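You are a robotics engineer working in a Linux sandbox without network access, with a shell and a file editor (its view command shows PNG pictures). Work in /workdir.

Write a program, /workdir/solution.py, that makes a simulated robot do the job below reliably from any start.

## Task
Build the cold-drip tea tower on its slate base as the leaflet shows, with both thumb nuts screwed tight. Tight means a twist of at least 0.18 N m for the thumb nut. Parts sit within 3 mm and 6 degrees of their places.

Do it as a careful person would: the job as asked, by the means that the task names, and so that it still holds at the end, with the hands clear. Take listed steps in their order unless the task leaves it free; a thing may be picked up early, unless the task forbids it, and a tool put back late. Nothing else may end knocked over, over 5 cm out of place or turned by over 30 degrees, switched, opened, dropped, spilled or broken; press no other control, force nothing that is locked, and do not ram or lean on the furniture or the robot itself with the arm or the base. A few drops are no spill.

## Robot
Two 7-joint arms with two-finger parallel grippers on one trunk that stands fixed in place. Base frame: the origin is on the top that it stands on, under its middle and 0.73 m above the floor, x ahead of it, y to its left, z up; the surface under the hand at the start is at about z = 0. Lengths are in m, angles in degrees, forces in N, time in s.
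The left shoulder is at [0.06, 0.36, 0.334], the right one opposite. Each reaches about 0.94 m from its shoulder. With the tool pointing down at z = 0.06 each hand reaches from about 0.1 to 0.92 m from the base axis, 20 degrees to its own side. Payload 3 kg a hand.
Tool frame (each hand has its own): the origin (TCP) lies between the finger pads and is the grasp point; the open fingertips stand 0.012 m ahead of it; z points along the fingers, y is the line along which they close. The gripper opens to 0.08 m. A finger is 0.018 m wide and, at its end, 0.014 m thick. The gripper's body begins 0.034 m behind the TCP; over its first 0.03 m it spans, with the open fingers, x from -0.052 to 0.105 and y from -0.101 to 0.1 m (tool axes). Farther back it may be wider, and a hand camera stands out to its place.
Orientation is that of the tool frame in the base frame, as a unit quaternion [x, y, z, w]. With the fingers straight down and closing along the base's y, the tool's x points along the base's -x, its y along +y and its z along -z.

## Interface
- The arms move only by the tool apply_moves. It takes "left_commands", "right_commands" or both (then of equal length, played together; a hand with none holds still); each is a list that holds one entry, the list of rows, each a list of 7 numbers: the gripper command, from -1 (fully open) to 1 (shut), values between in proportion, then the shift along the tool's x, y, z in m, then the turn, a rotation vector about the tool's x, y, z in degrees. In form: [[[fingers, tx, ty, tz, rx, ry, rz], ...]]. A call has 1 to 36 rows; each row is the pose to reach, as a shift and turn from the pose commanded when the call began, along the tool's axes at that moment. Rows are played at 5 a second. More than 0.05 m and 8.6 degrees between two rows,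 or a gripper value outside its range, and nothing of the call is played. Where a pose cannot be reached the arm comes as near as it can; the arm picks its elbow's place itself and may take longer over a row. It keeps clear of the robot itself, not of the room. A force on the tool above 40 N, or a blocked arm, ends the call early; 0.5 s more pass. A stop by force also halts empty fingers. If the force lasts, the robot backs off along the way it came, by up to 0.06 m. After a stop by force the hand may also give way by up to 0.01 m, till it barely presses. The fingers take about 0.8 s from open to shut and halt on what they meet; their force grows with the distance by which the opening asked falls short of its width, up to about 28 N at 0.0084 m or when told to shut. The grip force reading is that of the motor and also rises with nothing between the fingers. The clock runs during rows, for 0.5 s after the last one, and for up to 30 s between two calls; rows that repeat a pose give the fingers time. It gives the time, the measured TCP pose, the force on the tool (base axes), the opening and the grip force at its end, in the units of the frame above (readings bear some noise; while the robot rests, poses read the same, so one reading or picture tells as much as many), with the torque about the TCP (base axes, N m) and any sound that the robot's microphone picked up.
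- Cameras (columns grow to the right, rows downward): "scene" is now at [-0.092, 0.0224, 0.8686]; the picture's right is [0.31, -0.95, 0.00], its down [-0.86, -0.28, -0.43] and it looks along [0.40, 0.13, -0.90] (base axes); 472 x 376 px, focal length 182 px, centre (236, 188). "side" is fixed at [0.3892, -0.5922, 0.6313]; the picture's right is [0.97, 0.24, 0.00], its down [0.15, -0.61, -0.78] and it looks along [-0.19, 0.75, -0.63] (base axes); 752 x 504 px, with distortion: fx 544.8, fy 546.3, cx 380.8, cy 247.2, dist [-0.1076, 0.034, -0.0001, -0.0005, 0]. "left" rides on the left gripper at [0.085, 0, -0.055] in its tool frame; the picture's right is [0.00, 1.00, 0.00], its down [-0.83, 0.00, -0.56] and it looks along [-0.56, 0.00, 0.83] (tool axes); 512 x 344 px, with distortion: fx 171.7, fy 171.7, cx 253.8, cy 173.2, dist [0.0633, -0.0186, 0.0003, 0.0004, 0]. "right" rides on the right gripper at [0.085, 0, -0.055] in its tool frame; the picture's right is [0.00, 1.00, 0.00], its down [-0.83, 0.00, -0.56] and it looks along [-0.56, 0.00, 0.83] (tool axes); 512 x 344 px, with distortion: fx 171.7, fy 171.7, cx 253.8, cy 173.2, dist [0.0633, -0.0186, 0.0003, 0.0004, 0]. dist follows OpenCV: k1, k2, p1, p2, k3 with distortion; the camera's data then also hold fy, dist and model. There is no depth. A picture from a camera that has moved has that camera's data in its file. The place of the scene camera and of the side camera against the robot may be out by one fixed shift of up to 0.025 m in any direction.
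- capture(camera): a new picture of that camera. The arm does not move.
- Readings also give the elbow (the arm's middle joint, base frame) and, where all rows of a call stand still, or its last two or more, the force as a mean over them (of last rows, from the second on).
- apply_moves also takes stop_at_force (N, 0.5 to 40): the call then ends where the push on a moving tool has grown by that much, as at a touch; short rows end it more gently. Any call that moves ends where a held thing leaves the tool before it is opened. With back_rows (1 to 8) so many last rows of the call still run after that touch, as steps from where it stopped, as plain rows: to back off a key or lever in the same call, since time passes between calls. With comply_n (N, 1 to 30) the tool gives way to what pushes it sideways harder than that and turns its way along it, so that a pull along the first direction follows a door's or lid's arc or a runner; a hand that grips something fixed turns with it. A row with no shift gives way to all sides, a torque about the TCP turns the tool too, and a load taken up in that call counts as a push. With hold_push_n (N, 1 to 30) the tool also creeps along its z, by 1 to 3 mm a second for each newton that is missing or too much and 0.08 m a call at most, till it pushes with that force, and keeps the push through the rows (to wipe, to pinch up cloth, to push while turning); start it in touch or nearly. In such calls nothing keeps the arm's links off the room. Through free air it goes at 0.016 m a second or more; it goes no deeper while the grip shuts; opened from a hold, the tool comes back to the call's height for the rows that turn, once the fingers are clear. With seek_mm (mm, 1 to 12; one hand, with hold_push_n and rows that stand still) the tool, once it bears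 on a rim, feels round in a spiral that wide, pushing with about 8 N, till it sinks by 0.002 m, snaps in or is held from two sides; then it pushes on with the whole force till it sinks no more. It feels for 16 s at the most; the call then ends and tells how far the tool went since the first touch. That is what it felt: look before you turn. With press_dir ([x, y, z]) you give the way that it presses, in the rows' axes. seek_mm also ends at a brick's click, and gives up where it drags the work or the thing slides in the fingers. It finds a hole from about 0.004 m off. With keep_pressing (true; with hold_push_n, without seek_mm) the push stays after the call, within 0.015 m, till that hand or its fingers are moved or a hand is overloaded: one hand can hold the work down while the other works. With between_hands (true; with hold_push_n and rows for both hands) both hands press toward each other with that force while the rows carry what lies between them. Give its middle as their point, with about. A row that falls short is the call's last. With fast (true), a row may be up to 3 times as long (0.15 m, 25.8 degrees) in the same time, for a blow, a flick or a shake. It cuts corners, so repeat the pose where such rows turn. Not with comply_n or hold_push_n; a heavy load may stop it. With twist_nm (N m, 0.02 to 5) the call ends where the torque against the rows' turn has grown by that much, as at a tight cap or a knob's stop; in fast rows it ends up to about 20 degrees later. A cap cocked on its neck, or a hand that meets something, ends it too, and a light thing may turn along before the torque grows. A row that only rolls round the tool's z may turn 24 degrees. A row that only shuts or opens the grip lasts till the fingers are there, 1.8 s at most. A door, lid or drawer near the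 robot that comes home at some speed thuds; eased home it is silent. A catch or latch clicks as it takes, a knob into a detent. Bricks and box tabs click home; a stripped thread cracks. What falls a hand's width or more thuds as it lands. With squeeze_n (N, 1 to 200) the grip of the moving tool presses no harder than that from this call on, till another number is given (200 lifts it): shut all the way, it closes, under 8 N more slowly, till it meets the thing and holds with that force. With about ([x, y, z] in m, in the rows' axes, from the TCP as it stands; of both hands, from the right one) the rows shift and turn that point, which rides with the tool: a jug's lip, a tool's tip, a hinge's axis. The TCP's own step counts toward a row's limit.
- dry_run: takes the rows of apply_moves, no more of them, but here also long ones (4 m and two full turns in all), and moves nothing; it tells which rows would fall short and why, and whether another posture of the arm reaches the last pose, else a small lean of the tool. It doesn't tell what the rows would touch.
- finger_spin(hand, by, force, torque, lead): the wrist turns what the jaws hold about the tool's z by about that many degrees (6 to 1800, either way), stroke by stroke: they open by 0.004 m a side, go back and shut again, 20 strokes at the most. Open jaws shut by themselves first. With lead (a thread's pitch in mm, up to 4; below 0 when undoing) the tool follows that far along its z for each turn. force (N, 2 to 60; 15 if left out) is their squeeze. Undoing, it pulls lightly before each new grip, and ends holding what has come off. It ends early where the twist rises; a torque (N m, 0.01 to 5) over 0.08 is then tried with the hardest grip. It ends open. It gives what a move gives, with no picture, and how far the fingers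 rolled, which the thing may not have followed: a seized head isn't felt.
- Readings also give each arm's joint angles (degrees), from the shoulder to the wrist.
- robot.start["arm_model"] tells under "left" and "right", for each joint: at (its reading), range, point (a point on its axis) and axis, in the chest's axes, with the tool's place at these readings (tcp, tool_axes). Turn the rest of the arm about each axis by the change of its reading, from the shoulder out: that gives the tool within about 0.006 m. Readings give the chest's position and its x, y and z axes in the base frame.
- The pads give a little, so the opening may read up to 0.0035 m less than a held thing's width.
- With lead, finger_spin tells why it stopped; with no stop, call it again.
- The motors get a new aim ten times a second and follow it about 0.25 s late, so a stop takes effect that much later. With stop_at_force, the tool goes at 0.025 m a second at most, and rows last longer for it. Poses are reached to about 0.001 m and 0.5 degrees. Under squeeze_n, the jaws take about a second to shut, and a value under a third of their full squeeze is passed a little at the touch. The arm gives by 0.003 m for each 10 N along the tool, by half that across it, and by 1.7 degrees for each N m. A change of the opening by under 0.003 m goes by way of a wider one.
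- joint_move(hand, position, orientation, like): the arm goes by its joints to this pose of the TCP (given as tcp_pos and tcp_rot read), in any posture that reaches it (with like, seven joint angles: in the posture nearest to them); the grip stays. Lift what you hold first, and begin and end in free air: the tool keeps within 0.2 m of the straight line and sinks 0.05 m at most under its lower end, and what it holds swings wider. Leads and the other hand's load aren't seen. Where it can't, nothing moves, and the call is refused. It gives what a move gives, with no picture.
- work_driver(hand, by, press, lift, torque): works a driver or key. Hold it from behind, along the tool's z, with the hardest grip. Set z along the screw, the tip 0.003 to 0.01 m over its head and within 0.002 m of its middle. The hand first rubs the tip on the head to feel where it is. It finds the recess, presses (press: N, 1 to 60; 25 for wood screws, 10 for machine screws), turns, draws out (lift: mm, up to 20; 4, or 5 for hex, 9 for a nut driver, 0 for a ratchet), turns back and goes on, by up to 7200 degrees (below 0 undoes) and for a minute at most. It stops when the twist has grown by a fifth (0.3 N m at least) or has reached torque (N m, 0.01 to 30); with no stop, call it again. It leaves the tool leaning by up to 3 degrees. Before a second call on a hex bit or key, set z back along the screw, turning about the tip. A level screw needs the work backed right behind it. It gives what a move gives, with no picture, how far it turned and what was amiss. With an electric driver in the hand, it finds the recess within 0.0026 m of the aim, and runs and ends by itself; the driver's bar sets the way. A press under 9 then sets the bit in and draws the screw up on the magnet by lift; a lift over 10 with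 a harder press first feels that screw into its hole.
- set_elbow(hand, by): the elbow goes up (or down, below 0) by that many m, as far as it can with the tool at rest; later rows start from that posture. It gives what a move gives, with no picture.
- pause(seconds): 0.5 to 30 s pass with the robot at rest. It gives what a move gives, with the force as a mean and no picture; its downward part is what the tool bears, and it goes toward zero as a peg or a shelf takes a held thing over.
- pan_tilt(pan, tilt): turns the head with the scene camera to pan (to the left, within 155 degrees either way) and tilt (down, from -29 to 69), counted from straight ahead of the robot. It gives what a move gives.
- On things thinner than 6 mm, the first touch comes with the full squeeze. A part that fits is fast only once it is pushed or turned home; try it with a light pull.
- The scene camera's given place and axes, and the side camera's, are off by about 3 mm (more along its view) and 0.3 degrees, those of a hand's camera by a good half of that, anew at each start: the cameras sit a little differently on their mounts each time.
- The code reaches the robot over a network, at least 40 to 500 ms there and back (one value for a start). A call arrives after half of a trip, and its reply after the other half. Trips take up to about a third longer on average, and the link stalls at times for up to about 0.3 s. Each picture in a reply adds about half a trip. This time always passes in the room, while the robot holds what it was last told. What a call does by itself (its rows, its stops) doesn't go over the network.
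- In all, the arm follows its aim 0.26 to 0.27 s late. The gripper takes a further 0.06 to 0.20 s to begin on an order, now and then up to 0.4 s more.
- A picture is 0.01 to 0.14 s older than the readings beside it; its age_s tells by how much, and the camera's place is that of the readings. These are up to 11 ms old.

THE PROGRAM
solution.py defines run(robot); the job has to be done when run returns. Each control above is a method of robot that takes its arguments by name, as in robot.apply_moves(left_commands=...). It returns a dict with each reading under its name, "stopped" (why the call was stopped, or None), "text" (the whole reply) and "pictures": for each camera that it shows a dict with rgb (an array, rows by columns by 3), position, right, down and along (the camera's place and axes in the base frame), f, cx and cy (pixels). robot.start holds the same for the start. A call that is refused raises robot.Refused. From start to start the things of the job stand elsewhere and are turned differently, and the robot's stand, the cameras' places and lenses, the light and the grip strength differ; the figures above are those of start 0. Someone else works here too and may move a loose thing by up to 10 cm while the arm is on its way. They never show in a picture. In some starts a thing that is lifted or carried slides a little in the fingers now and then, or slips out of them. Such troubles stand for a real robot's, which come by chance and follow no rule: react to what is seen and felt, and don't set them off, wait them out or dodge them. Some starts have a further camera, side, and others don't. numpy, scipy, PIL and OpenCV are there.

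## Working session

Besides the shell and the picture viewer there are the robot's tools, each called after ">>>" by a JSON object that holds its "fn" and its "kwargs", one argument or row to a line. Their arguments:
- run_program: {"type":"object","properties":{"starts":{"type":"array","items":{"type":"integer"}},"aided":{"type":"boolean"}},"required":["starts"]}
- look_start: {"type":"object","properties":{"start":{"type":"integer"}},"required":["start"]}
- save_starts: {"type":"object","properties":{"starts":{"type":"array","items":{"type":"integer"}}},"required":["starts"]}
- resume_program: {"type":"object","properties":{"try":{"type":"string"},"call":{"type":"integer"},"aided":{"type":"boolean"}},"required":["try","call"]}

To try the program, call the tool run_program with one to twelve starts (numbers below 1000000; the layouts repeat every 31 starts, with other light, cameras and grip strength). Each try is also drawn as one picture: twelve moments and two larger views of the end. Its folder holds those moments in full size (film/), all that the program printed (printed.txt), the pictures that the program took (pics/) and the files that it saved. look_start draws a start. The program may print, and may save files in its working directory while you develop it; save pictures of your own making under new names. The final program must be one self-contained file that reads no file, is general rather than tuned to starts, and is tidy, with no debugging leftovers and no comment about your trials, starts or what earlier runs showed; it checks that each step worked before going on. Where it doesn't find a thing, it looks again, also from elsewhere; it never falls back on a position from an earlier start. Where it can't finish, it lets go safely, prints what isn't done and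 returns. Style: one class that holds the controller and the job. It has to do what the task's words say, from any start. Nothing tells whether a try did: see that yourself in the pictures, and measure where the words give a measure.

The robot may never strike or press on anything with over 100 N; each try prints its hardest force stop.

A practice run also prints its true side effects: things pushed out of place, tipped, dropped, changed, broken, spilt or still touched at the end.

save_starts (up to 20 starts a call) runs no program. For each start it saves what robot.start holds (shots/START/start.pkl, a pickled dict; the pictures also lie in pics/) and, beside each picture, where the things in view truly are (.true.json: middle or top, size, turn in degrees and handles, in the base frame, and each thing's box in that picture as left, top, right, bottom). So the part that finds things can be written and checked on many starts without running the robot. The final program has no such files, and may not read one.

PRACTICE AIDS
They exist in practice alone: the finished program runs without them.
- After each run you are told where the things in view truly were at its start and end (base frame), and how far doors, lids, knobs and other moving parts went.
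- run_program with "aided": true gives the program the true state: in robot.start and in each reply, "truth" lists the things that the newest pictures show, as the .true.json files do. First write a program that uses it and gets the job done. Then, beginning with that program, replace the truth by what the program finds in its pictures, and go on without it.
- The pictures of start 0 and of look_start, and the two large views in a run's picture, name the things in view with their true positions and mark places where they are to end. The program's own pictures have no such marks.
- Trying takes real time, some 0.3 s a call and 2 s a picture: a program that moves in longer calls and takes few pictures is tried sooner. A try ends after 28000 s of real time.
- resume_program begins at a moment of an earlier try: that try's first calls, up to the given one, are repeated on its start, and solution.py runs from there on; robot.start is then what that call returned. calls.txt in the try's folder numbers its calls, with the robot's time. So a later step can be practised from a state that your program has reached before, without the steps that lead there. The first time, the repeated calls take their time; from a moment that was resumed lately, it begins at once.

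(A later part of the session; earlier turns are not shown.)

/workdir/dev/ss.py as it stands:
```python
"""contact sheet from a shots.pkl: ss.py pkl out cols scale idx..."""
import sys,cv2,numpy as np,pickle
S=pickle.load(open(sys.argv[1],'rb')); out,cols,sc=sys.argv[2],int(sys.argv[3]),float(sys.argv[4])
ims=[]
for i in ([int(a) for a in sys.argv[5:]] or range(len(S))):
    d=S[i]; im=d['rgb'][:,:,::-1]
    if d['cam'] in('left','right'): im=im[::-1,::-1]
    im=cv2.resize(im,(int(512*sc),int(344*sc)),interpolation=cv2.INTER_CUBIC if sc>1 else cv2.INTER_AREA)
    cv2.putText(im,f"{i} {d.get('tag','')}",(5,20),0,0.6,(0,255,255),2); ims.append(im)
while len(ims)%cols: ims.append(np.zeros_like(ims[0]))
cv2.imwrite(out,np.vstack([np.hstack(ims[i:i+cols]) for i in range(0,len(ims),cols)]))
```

>>> {"fn": "run_program", "kwargs": {
  "starts": [7,9,10,13,14,16,17,19,22,24,27,30],
  "aided": true
}}

```text
start 7: the program ran to its end; ended at 78 s after 28 calls; force stops 0; side effects: none; picture: runs/008_start7/film.png
truly, at the start (base frame, m): slate base middle [0.325, -0.02, 0.07], turned -90.0 degrees; carafe middle [0.17, -0.063, 0.04], turned 81.0 degrees; pillar middle [0.111, 0.167, 0.045], turned -163.0 degrees; pillar middle [0.324, -0.372, 0.045], turned 36.0 degrees; yoke middle [0.402, 0.163, 0.007], turned -16.0 degrees; leaf chamber middle [0.189, 0.381, 0.034], turned -71.0 degrees; filter middle [0.217, -0.154, 0.039], turned -65.0 degrees; drip valve middle [0.466, -0.212, 0.02], turned -27.0 degrees; water globe middle [0.448, 0.014, 0.037], turned -71.0 degrees; globe lid middle [0.105, -0.235, 0.014], turned -83.0 degrees; thumb nut middle [0.239, 0.136, 0.011], turned 71.0 degrees; thumb nut middle [0.24, -0.217, 0.011],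 turned 177.0 degrees; leaflet middle [0.631, -0.064, 0.133], turned -87.0 degrees
truly, at the end (base frame, m): slate base middle [0.325, -0.02, 0.07], turned -90.0 degrees; carafe middle [0.17, -0.063, 0.04], turned 81.0 degrees; pillar middle [0.111, 0.167, 0.045], turned -163.0 degrees; pillar middle [0.324, -0.372, 0.045], turned 36.0 degrees; yoke middle [0.402, 0.163, 0.007], turned -16.0 degrees; leaf chamber middle [0.189, 0.381, 0.034], turned -71.0 degrees; filter middle [0.217, -0.154, 0.039], turned -65.0 degrees; drip valve middle [0.466, -0.212, 0.02], turned -27.0 degrees; water globe middle [0.448, 0.014, 0.037], turned -71.0 degrees; globe lid middle [0.105, -0.235, 0.014], turned -83.0 degrees; thumb nut middle [0.239, 0.136, 0.011], turned 71.0 degrees; thumb nut middle [0.24, -0.217, 0.011], turned 177.0 degrees; leaflet middle [0.631, -0.064, 0.133], turned -87.0 degrees

start 9: the program ran to its end; ended at 70 s after 28 calls; force stops 0; side effects: none; picture: runs/008_start9/film.png
truly, at the start (base frame, m): slate base middle [0.254, 0.014, 0.07], turned -110.0 degrees; carafe middle [0.264, 0.285, 0.04], turned 86.0 degrees; pillar middle [0.384, 0.121, 0.045], turned 123.0 degrees; pillar middle [0.156, -0.22, 0.045], turned -177.0 degrees; yoke middle [0.478, 0.166, 0.007], turned -90.0 degrees; leaf chamber middle [0.141, 0.191, 0.034], turned -75.0 degrees; filter middle [0.458, -0.11, 0.039], turned -139.0 degrees; drip valve middle [0.361, -0.204, 0.02], turned -38.0 degrees; water globe middle [0.456, 0.015, 0.037], turned -24.0 degrees; globe lid middle [0.314, -0.35, 0.014], turned 60.0 degrees; thumb nut middle [0.238, 0.164, 0.011], turned -21.0 degrees; thumb nut middle [0.24, -0.139, 0.011], turned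 -175.0 degrees; leaflet middle [0.636, -0.022, 0.133], turned -92.0 degrees
truly, at the end (base frame, m): slate base middle [0.254, 0.014, 0.07], turned -110.0 degrees; carafe middle [0.264, 0.285, 0.04], turned 86.0 degrees; pillar middle [0.384, 0.121, 0.045], turned 123.0 degrees; pillar middle [0.156, -0.22, 0.045], turned -177.0 degrees; yoke middle [0.478, 0.166, 0.007], turned -90.0 degrees; leaf chamber middle [0.141, 0.191, 0.034], turned -75.0 degrees; filter middle [0.458, -0.11, 0.039], turned -139.0 degrees; drip valve middle [0.361, -0.204, 0.02], turned -38.0 degrees; water globe middle [0.456, 0.015, 0.037], turned -24.0 degrees; globe lid middle [0.314, -0.35, 0.014], turned 60.0 degrees; thumb nut middle [0.238, 0.164, 0.011], turned -21.0 degrees; thumb nut middle [0.24, -0.139, 0.011], turned -175.0 degrees; leaflet middle [0.636, -0.022, 0.133], turned -92.0 degrees

start 10: the program ran to its end; ended at 72 s after 30 calls; force stops 0; side effects: none; picture: runs/008_start10/film.png
truly, at the start (base frame, m): slate base middle [0.215, 0.076, 0.07], turned 108.0 degrees; carafe middle [0.21, 0.345, 0.04], turned 107.0 degrees; pillar middle [0.272, -0.074, 0.045], turned -137.0 degrees; pillar middle [0.225, -0.137, 0.045], turned -34.0 degrees; yoke middle [0.427, 0.197, 0.007], turned -90.0 degrees; leaf chamber middle [-0.012, 0.197, 0.034], turned -91.0 degrees; filter middle [0.206, -0.244, 0.039], turned -90.0 degrees; drip valve middle [0.416, 0.048, 0.02], turned 18.0 degrees; water globe middle [0.356, -0.228, 0.037], turned -61.0 degrees; globe lid middle [0.089, -0.171, 0.014], turned 56.0 degrees; thumb nut middle [0.313, 0.255, 0.011], turned 108.0 degrees; thumb nut middle [0.442, -0.092, 0.011], turned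 -22.0 degrees; leaflet middle [0.594, -0.062, 0.133], turned -88.0 degrees
truly, at the end (base frame, m): slate base middle [0.215, 0.076, 0.07], turned 108.0 degrees; carafe middle [0.21, 0.345, 0.04], turned 107.0 degrees; pillar middle [0.272, -0.074, 0.045], turned -137.0 degrees; pillar middle [0.225, -0.137, 0.045], turned -34.0 degrees; yoke middle [0.427, 0.197, 0.007], turned -90.0 degrees; leaf chamber middle [-0.012, 0.197, 0.034], turned -91.0 degrees; filter middle [0.206, -0.244, 0.039], turned -90.0 degrees; drip valve middle [0.416, 0.048, 0.02], turned 18.0 degrees; water globe middle [0.356, -0.228, 0.037], turned -61.0 degrees; globe lid middle [0.089, -0.171, 0.014], turned 56.0 degrees; thumb nut middle [0.313, 0.255, 0.011], turned 108.0 degrees; thumb nut middle [0.442, -0.092, 0.011], turned -22.0 degrees; leaflet middle [0.594, -0.062, 0.133], turned -88.0 degrees

start 13: the program ran to its end; ended at 69 s after 29 calls; force stops 0; side effects: none; picture: runs/008_start13/film.png
truly, at the start (base frame, m): slate base middle [0.29, 0.198, 0.07], turned -84.0 degrees; carafe middle [0.365, 0.375, 0.04], turned -61.0 degrees; pillar middle [0.096, 0.167, 0.045], turned 81.0 degrees; pillar middle [0.493, 0.143, 0.045], turned 130.0 degrees; yoke middle [0.484, 0.388, 0.007], turned -93.0 degrees; leaf chamber middle [0.19, 0.561, 0.034], turned 34.0 degrees; filter middle [0.458, 0.206, 0.039], turned -156.0 degrees; drip valve middle [0.325, 0.009, 0.02], turned 35.0 degrees; water globe middle [0.463, -0.131, 0.037], turned -23.0 degrees; globe lid middle [0.245, -0.144, 0.014], turned 39.0 degrees; thumb nut middle [0.229, 0.462, 0.011], turned -33.0 degrees; thumb nut middle [0.191, -0.048, 0.011], turned 43.0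 degrees; leaflet middle [0.644, 0.187, 0.133], turned -91.0 degrees
truly, at the end (base frame, m): slate base middle [0.29, 0.198, 0.07], turned -84.0 degrees; carafe middle [0.365, 0.375, 0.04], turned -61.0 degrees; pillar middle [0.096, 0.167, 0.045], turned 81.0 degrees; pillar middle [0.493, 0.143, 0.045], turned 130.0 degrees; yoke middle [0.484, 0.388, 0.007], turned -93.0 degrees; leaf chamber middle [0.19, 0.561, 0.034], turned 34.0 degrees; filter middle [0.458, 0.206, 0.039], turned -156.0 degrees; drip valve middle [0.325, 0.009, 0.02], turned 35.0 degrees; water globe middle [0.463, -0.131, 0.037], turned -23.0 degrees; globe lid middle [0.245, -0.144, 0.014], turned 39.0 degrees; thumb nut middle [0.229, 0.462, 0.011], turned -33.0 degrees; thumb nut middle [0.191, -0.048, 0.011], turned 43.0 degrees; leaflet middle [0.644, 0.187, 0.133], turned -91.0 degrees

start 14: the program ran to its end; ended at 69 s after 29 calls; force stops 0; side effects: none; picture: runs/008_start14/film.png
truly, at the start (base frame, m): slate base middle [0.25, 0.099, 0.07], turned 160.0 degrees; carafe middle [0.179, 0.469, 0.04], turned -25.0 degrees; pillar middle [0.283, 0.245, 0.045], turned -87.0 degrees; pillar middle [0.137, -0.099, 0.045], turned -52.0 degrees; yoke middle [0.449, 0.264, 0.007], turned -82.0 degrees; leaf chamber middle [0.337, 0.317, 0.034], turned 64.0 degrees; filter middle [0.257, -0.184, 0.039], turned -111.0 degrees; drip valve middle [0.586, -0.163, 0.02], turned -33.0 degrees; water globe middle [0.414, -0.068, 0.037], turned -103.0 degrees; globe lid middle [0.432, -0.166, 0.014], turned -28.0 degrees; thumb nut middle [0.339, 0.227, 0.011], turned 44.0 degrees; thumb nut middle [0.359, -0.272, 0.011], turned -18.0 degrees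; leaflet middle [0.643, 0.107, 0.133], turned -91.0 degrees
truly, at the end (base frame, m): slate base middle [0.25, 0.099, 0.07], turned 160.0 degrees; carafe middle [0.179, 0.469, 0.04], turned -25.0 degrees; pillar middle [0.283, 0.245, 0.045], turned -87.0 degrees; pillar middle [0.137, -0.099, 0.045], turned -52.0 degrees; yoke middle [0.449, 0.264, 0.007], turned -82.0 degrees; leaf chamber middle [0.337, 0.317, 0.034], turned 64.0 degrees; filter middle [0.257, -0.184, 0.039], turned -111.0 degrees; drip valve middle [0.586, -0.163, 0.02], turned -33.0 degrees; water globe middle [0.414, -0.068, 0.037], turned -103.0 degrees; globe lid middle [0.432, -0.166, 0.014], turned -28.0 degrees; thumb nut middle [0.339, 0.227, 0.011], turned 44.0 degrees; thumb nut middle [0.359, -0.272, 0.011], turned -18.0 degrees; leaflet middle [0.643, 0.107, 0.133], turned -91.0 degrees

start 16: the program ran to its end; ended at 69 s after 29 calls; force stops 0; side effects: none; picture: runs/008_start16/film.png
truly, at the start (base frame, m): slate base middle [0.355, 0.117, 0.07], turned -89.0 degrees; carafe middle [0.257, 0.326, 0.04], turned -117.0 degrees; pillar middle [0.5, 0.136, 0.045], turned -104.0 degrees; pillar middle [0.145, 0.062, 0.045], turned 84.0 degrees; yoke middle [0.413, 0.466, 0.007], turned 135.0 degrees; leaf chamber middle [0.195, 0.128, 0.034], turned -10.0 degrees; filter middle [0.216, -0.16, 0.039], turned 10.0 degrees; drip valve middle [0.119, -0.122, 0.02], turned 112.0 degrees; water globe middle [0.476, 0.029, 0.037], turned -102.0 degrees; globe lid middle [0.387, -0.182, 0.014], turned -75.0 degrees; thumb nut middle [0.497, 0.246, 0.011], turned -132.0 degrees; thumb nut middle [0.176, -0.004, 0.011], turned -49.0 degrees;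 leaflet middle [0.64, 0.055, 0.133], turned -92.0 degrees
truly, at the end (base frame, m): slate base middle [0.355, 0.117, 0.07], turned -89.0 degrees; carafe middle [0.257, 0.326, 0.04], turned -117.0 degrees; pillar middle [0.5, 0.136, 0.045], turned -104.0 degrees; pillar middle [0.145, 0.062, 0.045], turned 84.0 degrees; yoke middle [0.413, 0.466, 0.007], turned 135.0 degrees; leaf chamber middle [0.195, 0.128, 0.034], turned -10.0 degrees; filter middle [0.216, -0.16, 0.039], turned 10.0 degrees; drip valve middle [0.119, -0.122, 0.02], turned 112.0 degrees; water globe middle [0.476, 0.029, 0.037], turned -102.0 degrees; globe lid middle [0.387, -0.182, 0.014], turned -75.0 degrees; thumb nut middle [0.497, 0.246, 0.011], turned -132.0 degrees; thumb nut middle [0.176, -0.004, 0.011], turned -49.0 degrees; leaflet middle [0.64, 0.055, 0.133], turned -92.0 degrees

start 17: the program ran to its end; ended at 68 s after 29 calls; force stops 0; side effects: none; picture: runs/008_start17/film.png
truly, at the start (base frame, m): slate base middle [0.237, 0.088, 0.07], turned 20.0 degrees; carafe middle [0.428, 0.016, 0.04], turned 125.0 degrees; pillar middle [0.07, 0.139, 0.045], turned -151.0 degrees; pillar middle [0.369, 0.236, 0.045], turned 36.0 degrees; yoke middle [0.407, 0.373, 0.007], turned -141.0 degrees; leaf chamber middle [0.201, 0.457, 0.034], turned -75.0 degrees; filter middle [0.478, -0.16, 0.039], turned 107.0 degrees; drip valve middle [0.15, -0.109, 0.02], turned 118.0 degrees; water globe middle [0.346, -0.151, 0.037], turned -79.0 degrees; globe lid middle [0.257, -0.249, 0.014], turned 162.0 degrees; thumb nut middle [0.247, 0.256, 0.011], turned -103.0 degrees; thumb nut middle [0.221, -0.053, 0.011], turned -85.0 degrees; leaflet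 middle [0.643, 0.082, 0.133], turned -91.0 degrees
truly, at the end (base frame, m): slate base middle [0.237, 0.088, 0.07], turned 20.0 degrees; carafe middle [0.428, 0.016, 0.04], turned 125.0 degrees; pillar middle [0.07, 0.139, 0.045], turned -151.0 degrees; pillar middle [0.369, 0.236, 0.045], turned 36.0 degrees; yoke middle [0.407, 0.373, 0.007], turned -141.0 degrees; leaf chamber middle [0.201, 0.457, 0.034], turned -75.0 degrees; filter middle [0.478, -0.16, 0.039], turned 107.0 degrees; drip valve middle [0.15, -0.109, 0.02], turned 118.0 degrees; water globe middle [0.346, -0.151, 0.037], turned -79.0 degrees; globe lid middle [0.257, -0.249, 0.014], turned 162.0 degrees; thumb nut middle [0.247, 0.256, 0.011], turned -103.0 degrees; thumb nut middle [0.221, -0.053, 0.011], turned -85.0 degrees; leaflet middle [0.643, 0.082, 0.133], turned -91.0 degrees

start 19: the program ran to its end; ended at 72 s after 28 calls; force stops 0; side effects: none; picture: runs/008_start19/film.png
truly, at the start (base frame, m): slate base middle [0.325, 0.073, 0.07], turned -177.0 degrees; carafe middle [0.313, 0.212, 0.04], turned 17.0 degrees; pillar middle [0.18, 0.26, 0.045], turned -153.0 degrees; pillar middle [0.11, 0.046, 0.045], turned 36.0 degrees; yoke middle [0.468, 0.382, 0.007], turned 67.0 degrees; leaf chamber middle [0.269, 0.481, 0.034], turned 16.0 degrees; filter middle [0.297, -0.303, 0.039], turned 172.0 degrees; drip valve middle [0.159, -0.189, 0.02], turned 114.0 degrees; water globe middle [0.462, -0.226, 0.037], turned 170.0 degrees; globe lid middle [0.238, -0.076, 0.014], turned -132.0 degrees; thumb nut middle [0.082, 0.129, 0.011], turned 118.0 degrees; thumb nut middle [0.181, 0.017, 0.011], turned -44.0 degrees; leaflet middle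 [0.597, 0.055, 0.133], turned -89.0 degrees
truly, at the end (base frame, m): slate base middle [0.325, 0.073, 0.07], turned -177.0 degrees; carafe middle [0.313, 0.212, 0.04], turned 17.0 degrees; pillar middle [0.18, 0.26, 0.045], turned -153.0 degrees; pillar middle [0.11, 0.046, 0.045], turned 36.0 degrees; yoke middle [0.468, 0.382, 0.007], turned 67.0 degrees; leaf chamber middle [0.269, 0.481, 0.034], turned 16.0 degrees; filter middle [0.297, -0.303, 0.039], turned 172.0 degrees; drip valve middle [0.159, -0.189, 0.02], turned 114.0 degrees; water globe middle [0.462, -0.226, 0.037], turned 170.0 degrees; globe lid middle [0.238, -0.076, 0.014], turned -132.0 degrees; thumb nut middle [0.082, 0.129, 0.011], turned 118.0 degrees; thumb nut middle [0.181, 0.017, 0.011], turned -44.0 degrees; leaflet middle [0.597, 0.055, 0.133], turned -89.0 degrees

start 22: the program ran to its end; ended at 69 s after 29 calls; force stops 0; side effects: none; picture: runs/008_start22/film.png
truly, at the start (base frame, m): slate base middle [0.215, 0.12, 0.07], turned -139.0 degrees; carafe middle [0.221, 0.483, 0.04], turned 154.0 degrees; pillar middle [0.322, 0.333, 0.045], turned 120.0 degrees; pillar middle [0.421, -0.162, 0.045], turned -150.0 degrees; yoke middle [0.429, 0.278, 0.007], turned -77.0 degrees; leaf chamber middle [0.199, 0.34, 0.034], turned -89.0 degrees; filter middle [0.192, -0.214, 0.039], turned -165.0 degrees; drip valve middle [0.453, 0.042, 0.02], turned 88.0 degrees; water globe middle [0.341, -0.146, 0.037], turned 112.0 degrees; globe lid middle [0.363, -0.283, 0.014], turned 140.0 degrees; thumb nut middle [0.138, 0.492, 0.011], turned 151.0 degrees; thumb nut middle [0.521, -0.114, 0.011], turned -51.0 degrees; leaflet middle [0.616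, 0.148, 0.133], turned -89.0 degrees
truly, at the end (base frame, m): slate base middle [0.215, 0.12, 0.07], turned -139.0 degrees; carafe middle [0.221, 0.483, 0.04], turned 154.0 degrees; pillar middle [0.322, 0.333, 0.045], turned 120.0 degrees; pillar middle [0.421, -0.162, 0.045], turned -150.0 degrees; yoke middle [0.429, 0.278, 0.007], turned -77.0 degrees; leaf chamber middle [0.199, 0.34, 0.034], turned -89.0 degrees; filter middle [0.192, -0.214, 0.039], turned -165.0 degrees; drip valve middle [0.453, 0.042, 0.02], turned 88.0 degrees; water globe middle [0.341, -0.146, 0.037], turned 112.0 degrees; globe lid middle [0.363, -0.283, 0.014], turned 140.0 degrees; thumb nut middle [0.138, 0.492, 0.011], turned 151.0 degrees; thumb nut middle [0.521, -0.114, 0.011], turned -51.0 degrees; leaflet middle [0.616, 0.148, 0.133], turned -89.0 degrees

start 24: the program ran to its end; ended at 71 s after 29 calls; force stops 0; side effects: none; picture: runs/008_start24/film.png
truly, at the start (base frame, m): slate base middle [0.258, 0.078, 0.07], turned -9.0 degrees; carafe middle [0.246, 0.215, 0.04], turned 76.0 degrees; pillar middle [0.49, 0.217, 0.045], turned -15.0 degrees; pillar middle [0.406, 0.14, 0.045], turned 12.0 degrees; yoke middle [0.383, 0.379, 0.007], turned 149.0 degrees; leaf chamber middle [0.063, 0.201, 0.034], turned 127.0 degrees; filter middle [0.448, -0.168, 0.039], turned -145.0 degrees; drip valve middle [0.256, -0.17, 0.02], turned -145.0 degrees; water globe middle [0.402, -0.054, 0.037], turned 6.0 degrees; globe lid middle [0.483, 0.151, 0.014], turned -13.0 degrees; thumb nut middle [0.177, 0.394, 0.011], turned 94.0 degrees; thumb nut middle [0.303, -0.038, 0.011], turned 114.0 degrees; leaflet middle [0.649, 0.063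, 0.133], turned -89.0 degrees
truly, at the end (base frame, m): slate base middle [0.258, 0.078, 0.07], turned -9.0 degrees; carafe middle [0.246, 0.215, 0.04], turned 76.0 degrees; pillar middle [0.49, 0.217, 0.045], turned -15.0 degrees; pillar middle [0.406, 0.14, 0.045], turned 12.0 degrees; yoke middle [0.383, 0.379, 0.007], turned 149.0 degrees; leaf chamber middle [0.063, 0.201, 0.034], turned 127.0 degrees; filter middle [0.448, -0.168, 0.039], turned -145.0 degrees; drip valve middle [0.256, -0.17, 0.02], turned -145.0 degrees; water globe middle [0.402, -0.054, 0.037], turned 6.0 degrees; globe lid middle [0.483, 0.151, 0.014], turned -13.0 degrees; thumb nut middle [0.177, 0.394, 0.011], turned 94.0 degrees; thumb nut middle [0.303, -0.038, 0.011], turned 114.0 degrees; leaflet middle [0.649, 0.063, 0.133], turned -89.0 degrees

start 27: the program ran to its end; ended at 47 s after 22 calls; force stops 0; side effects: none; picture: runs/008_start27/film.png
truly, at the start (base frame, m): slate base middle [0.264, 0.238, 0.07], turned 172.0 degrees; carafe middle [0.211, 0.5, 0.04], turned -94.0 degrees; pillar middle [0.214, 0.398, 0.045], turned 5.0 degrees; pillar middle [0.466, 0.197, 0.045], turned 65.0 degrees; yoke middle [0.417, 0.438, 0.007], turned -86.0 degrees; leaf chamber middle [0.272, 0.592, 0.034], turned 179.0 degrees; filter middle [0.318, 0.036, 0.039], turned -98.0 degrees; drip valve middle [0.475, -0.053, 0.02], turned 87.0 degrees; water globe middle [0.456, 0.033, 0.037], turned 81.0 degrees; globe lid middle [0.357, -0.193, 0.014], turned -150.0 degrees; thumb nut middle [0.336, 0.429, 0.011], turned -26.0 degrees; thumb nut middle [0.228, 0.037, 0.011], turned 73.0 degrees; leaflet middle [0.64, 0.19, 0.133], turned -93.0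 degrees
truly, at the end (base frame, m): slate base middle [0.264, 0.238, 0.07], turned 172.0 degrees; carafe middle [0.211, 0.5, 0.04], turned -94.0 degrees; pillar middle [0.214, 0.398, 0.045], turned 5.0 degrees; pillar middle [0.466, 0.197, 0.045], turned 65.0 degrees; yoke middle [0.417, 0.438, 0.007], turned -86.0 degrees; leaf chamber middle [0.272, 0.592, 0.034], turned 179.0 degrees; filter middle [0.318, 0.036, 0.039], turned -98.0 degrees; drip valve middle [0.475, -0.053, 0.02], turned 87.0 degrees; water globe middle [0.456, 0.033, 0.037], turned 81.0 degrees; globe lid middle [0.357, -0.193, 0.014], turned -150.0 degrees; thumb nut middle [0.336, 0.429, 0.011], turned -26.0 degrees; thumb nut middle [0.228, 0.037, 0.011], turned 73.0 degrees; leaflet middle [0.64, 0.19, 0.133], turned -93.0 degrees

start 30: the program ran to its end; ended at 68 s after 29 calls; force stops 0; side effects: none; picture: runs/008_start30/film.png
truly, at the start (base frame, m): slate base middle [0.242, 0.077, 0.07], turned 6.0 degrees; carafe middle [0.284, 0.343, 0.04], turned 154.0 degrees; pillar middle [0.261, 0.185, 0.045], turned 38.0 degrees; pillar middle [0.186, -0.068, 0.045], turned 24.0 degrees; yoke middle [0.437, 0.326, 0.007], turned -75.0 degrees; leaf chamber middle [0.227, 0.471, 0.034], turned -82.0 degrees; filter middle [0.48, 0.144, 0.039], turned -142.0 degrees; drip valve middle [0.357, -0.258, 0.02], turned -5.0 degrees; water globe middle [0.458, -0.172, 0.037], turned 88.0 degrees; globe lid middle [0.46, -0.061, 0.014], turned 164.0 degrees; thumb nut middle [0.057, 0.229, 0.011], turned -169.0 degrees; thumb nut middle [0.341, -0.069, 0.011], turned 165.0 degrees; leaflet middle [0.632, 0.11, 0.133], turned -90.0 degrees
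truly, at the end (base frame, m): slate base middle [0.242, 0.077, 0.07], turned 6.0 degrees; carafe middle [0.284, 0.343, 0.04], turned 154.0 degrees; pillar middle [0.261, 0.185, 0.045], turned 38.0 degrees; pillar middle [0.186, -0.068, 0.045], turned 24.0 degrees; yoke middle [0.437, 0.326, 0.007], turned -75.0 degrees; leaf chamber middle [0.227, 0.471, 0.034], turned -82.0 degrees; filter middle [0.48, 0.144, 0.039], turned -142.0 degrees; drip valve middle [0.357, -0.258, 0.02], turned -5.0 degrees; water globe middle [0.458, -0.172, 0.037], turned 88.0 degrees; globe lid middle [0.46, -0.061, 0.014], turned 164.0 degrees; thumb nut middle [0.057, 0.229, 0.011], turned -169.0 degrees; thumb nut middle [0.341, -0.069, 0.011], turned 165.0 degrees; leaflet middle [0.632, 0.11, 0.133], turned -90.0 degrees
```

```bash
cd /workdir; ls -lt --time-style=full-iso /workdir/runs | head -13; cut -c1-80 runs/008_start7/log.txt
```

```text
total 88
drwxr-xr-x 4 agent agent 4096 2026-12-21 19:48:54.582087630 +0000 008_start30
drwxr-xr-x 4 agent agent 4096 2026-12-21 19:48:51.762087529 +0000 008_start17
drwxr-xr-x 4 agent agent 4096 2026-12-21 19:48:50.406087481 +0000 008_start13
drwxr-xr-x 4 agent agent 4096 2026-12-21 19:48:48.986087430 +0000 008_start19
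drwxr-xr-x 4 agent agent 4096 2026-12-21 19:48:26.478086625 +0000 008_start10
drwxr-xr-x 4 agent agent 4096 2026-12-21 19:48:26.254086617 +0000 008_start9
drwxr-xr-x 4 agent agent 4096 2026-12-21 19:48:22.970086500 +0000 008_start16
drwxr-xr-x 4 agent agent 4096 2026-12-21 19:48:08.966085999 +0000 008_start7
drwxr-xr-x 4 agent agent 4096 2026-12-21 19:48:00.850085709 +0000 008_start27
drwxr-xr-x 4 agent agent 4096 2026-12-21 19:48:00.786085706 +0000 008_start24
drwxr-xr-x 4 agent agent 4096 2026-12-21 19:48:00.770085706 +0000 008_start22
drwxr-xr-x 4 agent agent 4096 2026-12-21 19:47:59.634085665 +0000 008_start14
   7.6 r go20 None      p [ 299.9 -640.8  359.6] e [-0.1 -0.8 -0.4] F [0.4, 0.1,
  12.3 l go17 None      p [510.1 419.6 326.5] e [ 0.4 -0.4 -0.4] F [-0.7, 0.7, -
  15.8 l go9 None       p [289.  449.  326.7] e [-0.7 -1.  -0.2] F [-0.1, 0.2, 0
  20.8 l go16 None      p [229.7  73.2 324.5] e [ 1.6  1.3 -2.4] F [-0.1, 0.1, 1
  24.4 l go10 None      p [487.6 104.8 326. ] e [ 0.3 -1.6 -0.9] F [0.6, -0.2, 1
  30.6 l go22 None      p [297.1 -38.8 230. ] e [ 0.1  0.7 -1.1] F [-0.4, 0.2, 0
  38.3 l go30 None      p [353.3  -0.9 232. ] e [ 0.3 -0.4  0.9] F [0.4, 0.3, 0.
  43.2 l go16 None      p [350.9 -57.8 185.1] e [ 0.2 -0.9  0.1] F [0.0, -0.6, 0
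  51.0 l go30 None      p [300.8 641.  359.2] e [ 0.8  1.  -0.8] F [-0.2, 1.5, -
  56.0 r go19 None      p [ 490.3 -200.5  326.1] e [ 0.6 -0.5 -0.8] F [-0.2, 0.0
  59.9 r go11 None      p [ 227.6 -122.6  325.9] e [-0.5 -0.7 -1. ] F [0.9, -0.1
  64.6 r go15 None      p [352.4 -39.8 231.9] e [0.5 1.2 0.8] F [0.8, 0.2, -0.2]
  72.3 r go30 None      p [297.1   1.3 230.7] e [-1.   0.3 -0.4] F [-0.3, 0.1, 0
  77.2 r go16 None      p [353.7  14.7 184.7] e [ 1.  -0.8 -0.3] F [0.8, 0.4, -0
```

```bash
cd /workdir; python3 dev/ss.py runs/008_start10/shots.pkl tmp/a.png 3 1.3
```

```text
(no output)
```

View /workdir/tmp/a.png

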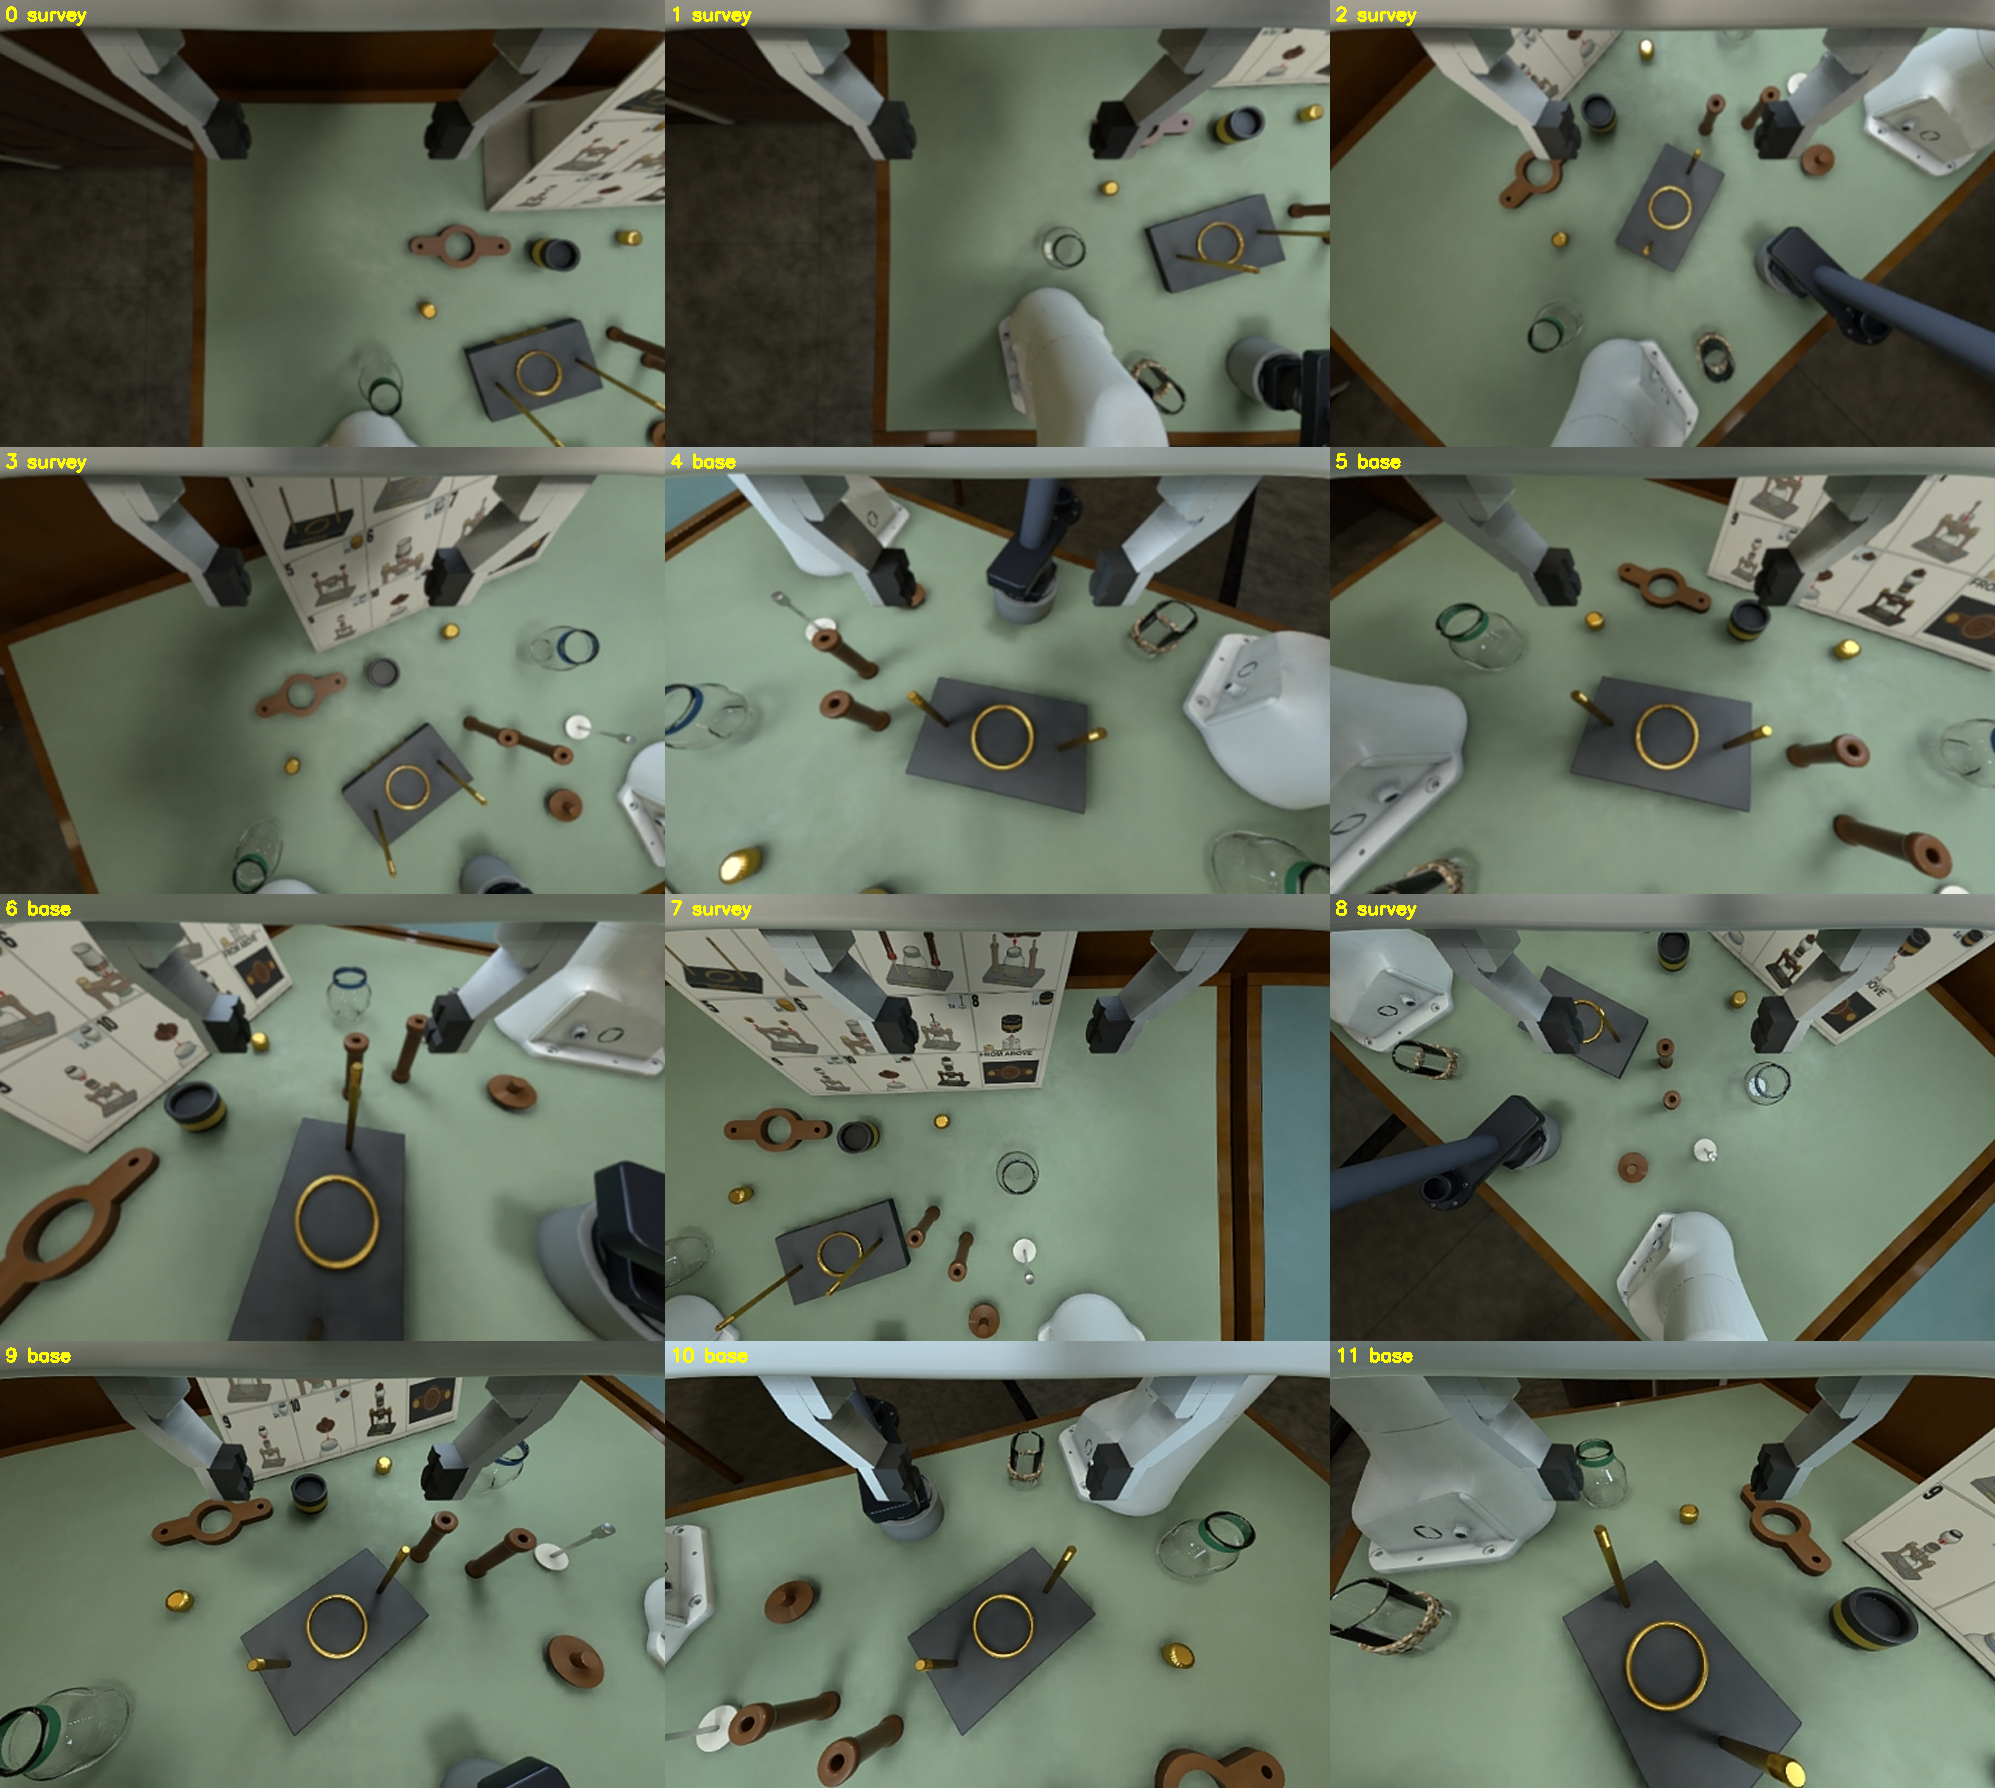

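```bash
cd /workdir; python3 - <<'E'
import pickle,glob,cv2,numpy as np
ims=[]
for f in sorted(glob.glob('runs/00[78]*/shots.pkl')):
    S=[d for d in pickle.load(open(f,'rb')) if d['tag']=='survey']
    d=S[3] if len(ims)%2 else S[4]
    im=d['rgb'][::-1,::-1,::-1].copy(); cv2.putText(im,f.split('/')[1],(5,20),0,0.6,(0,255,255),2); ims.append(im)
ims+=[ims[0]*0]*2
cv2.imwrite('tmp/a.png',np.vstack([np.hstack(ims[i:i+4]) for i in range(0,20,4)]))
E
```

```text
(no output)
```

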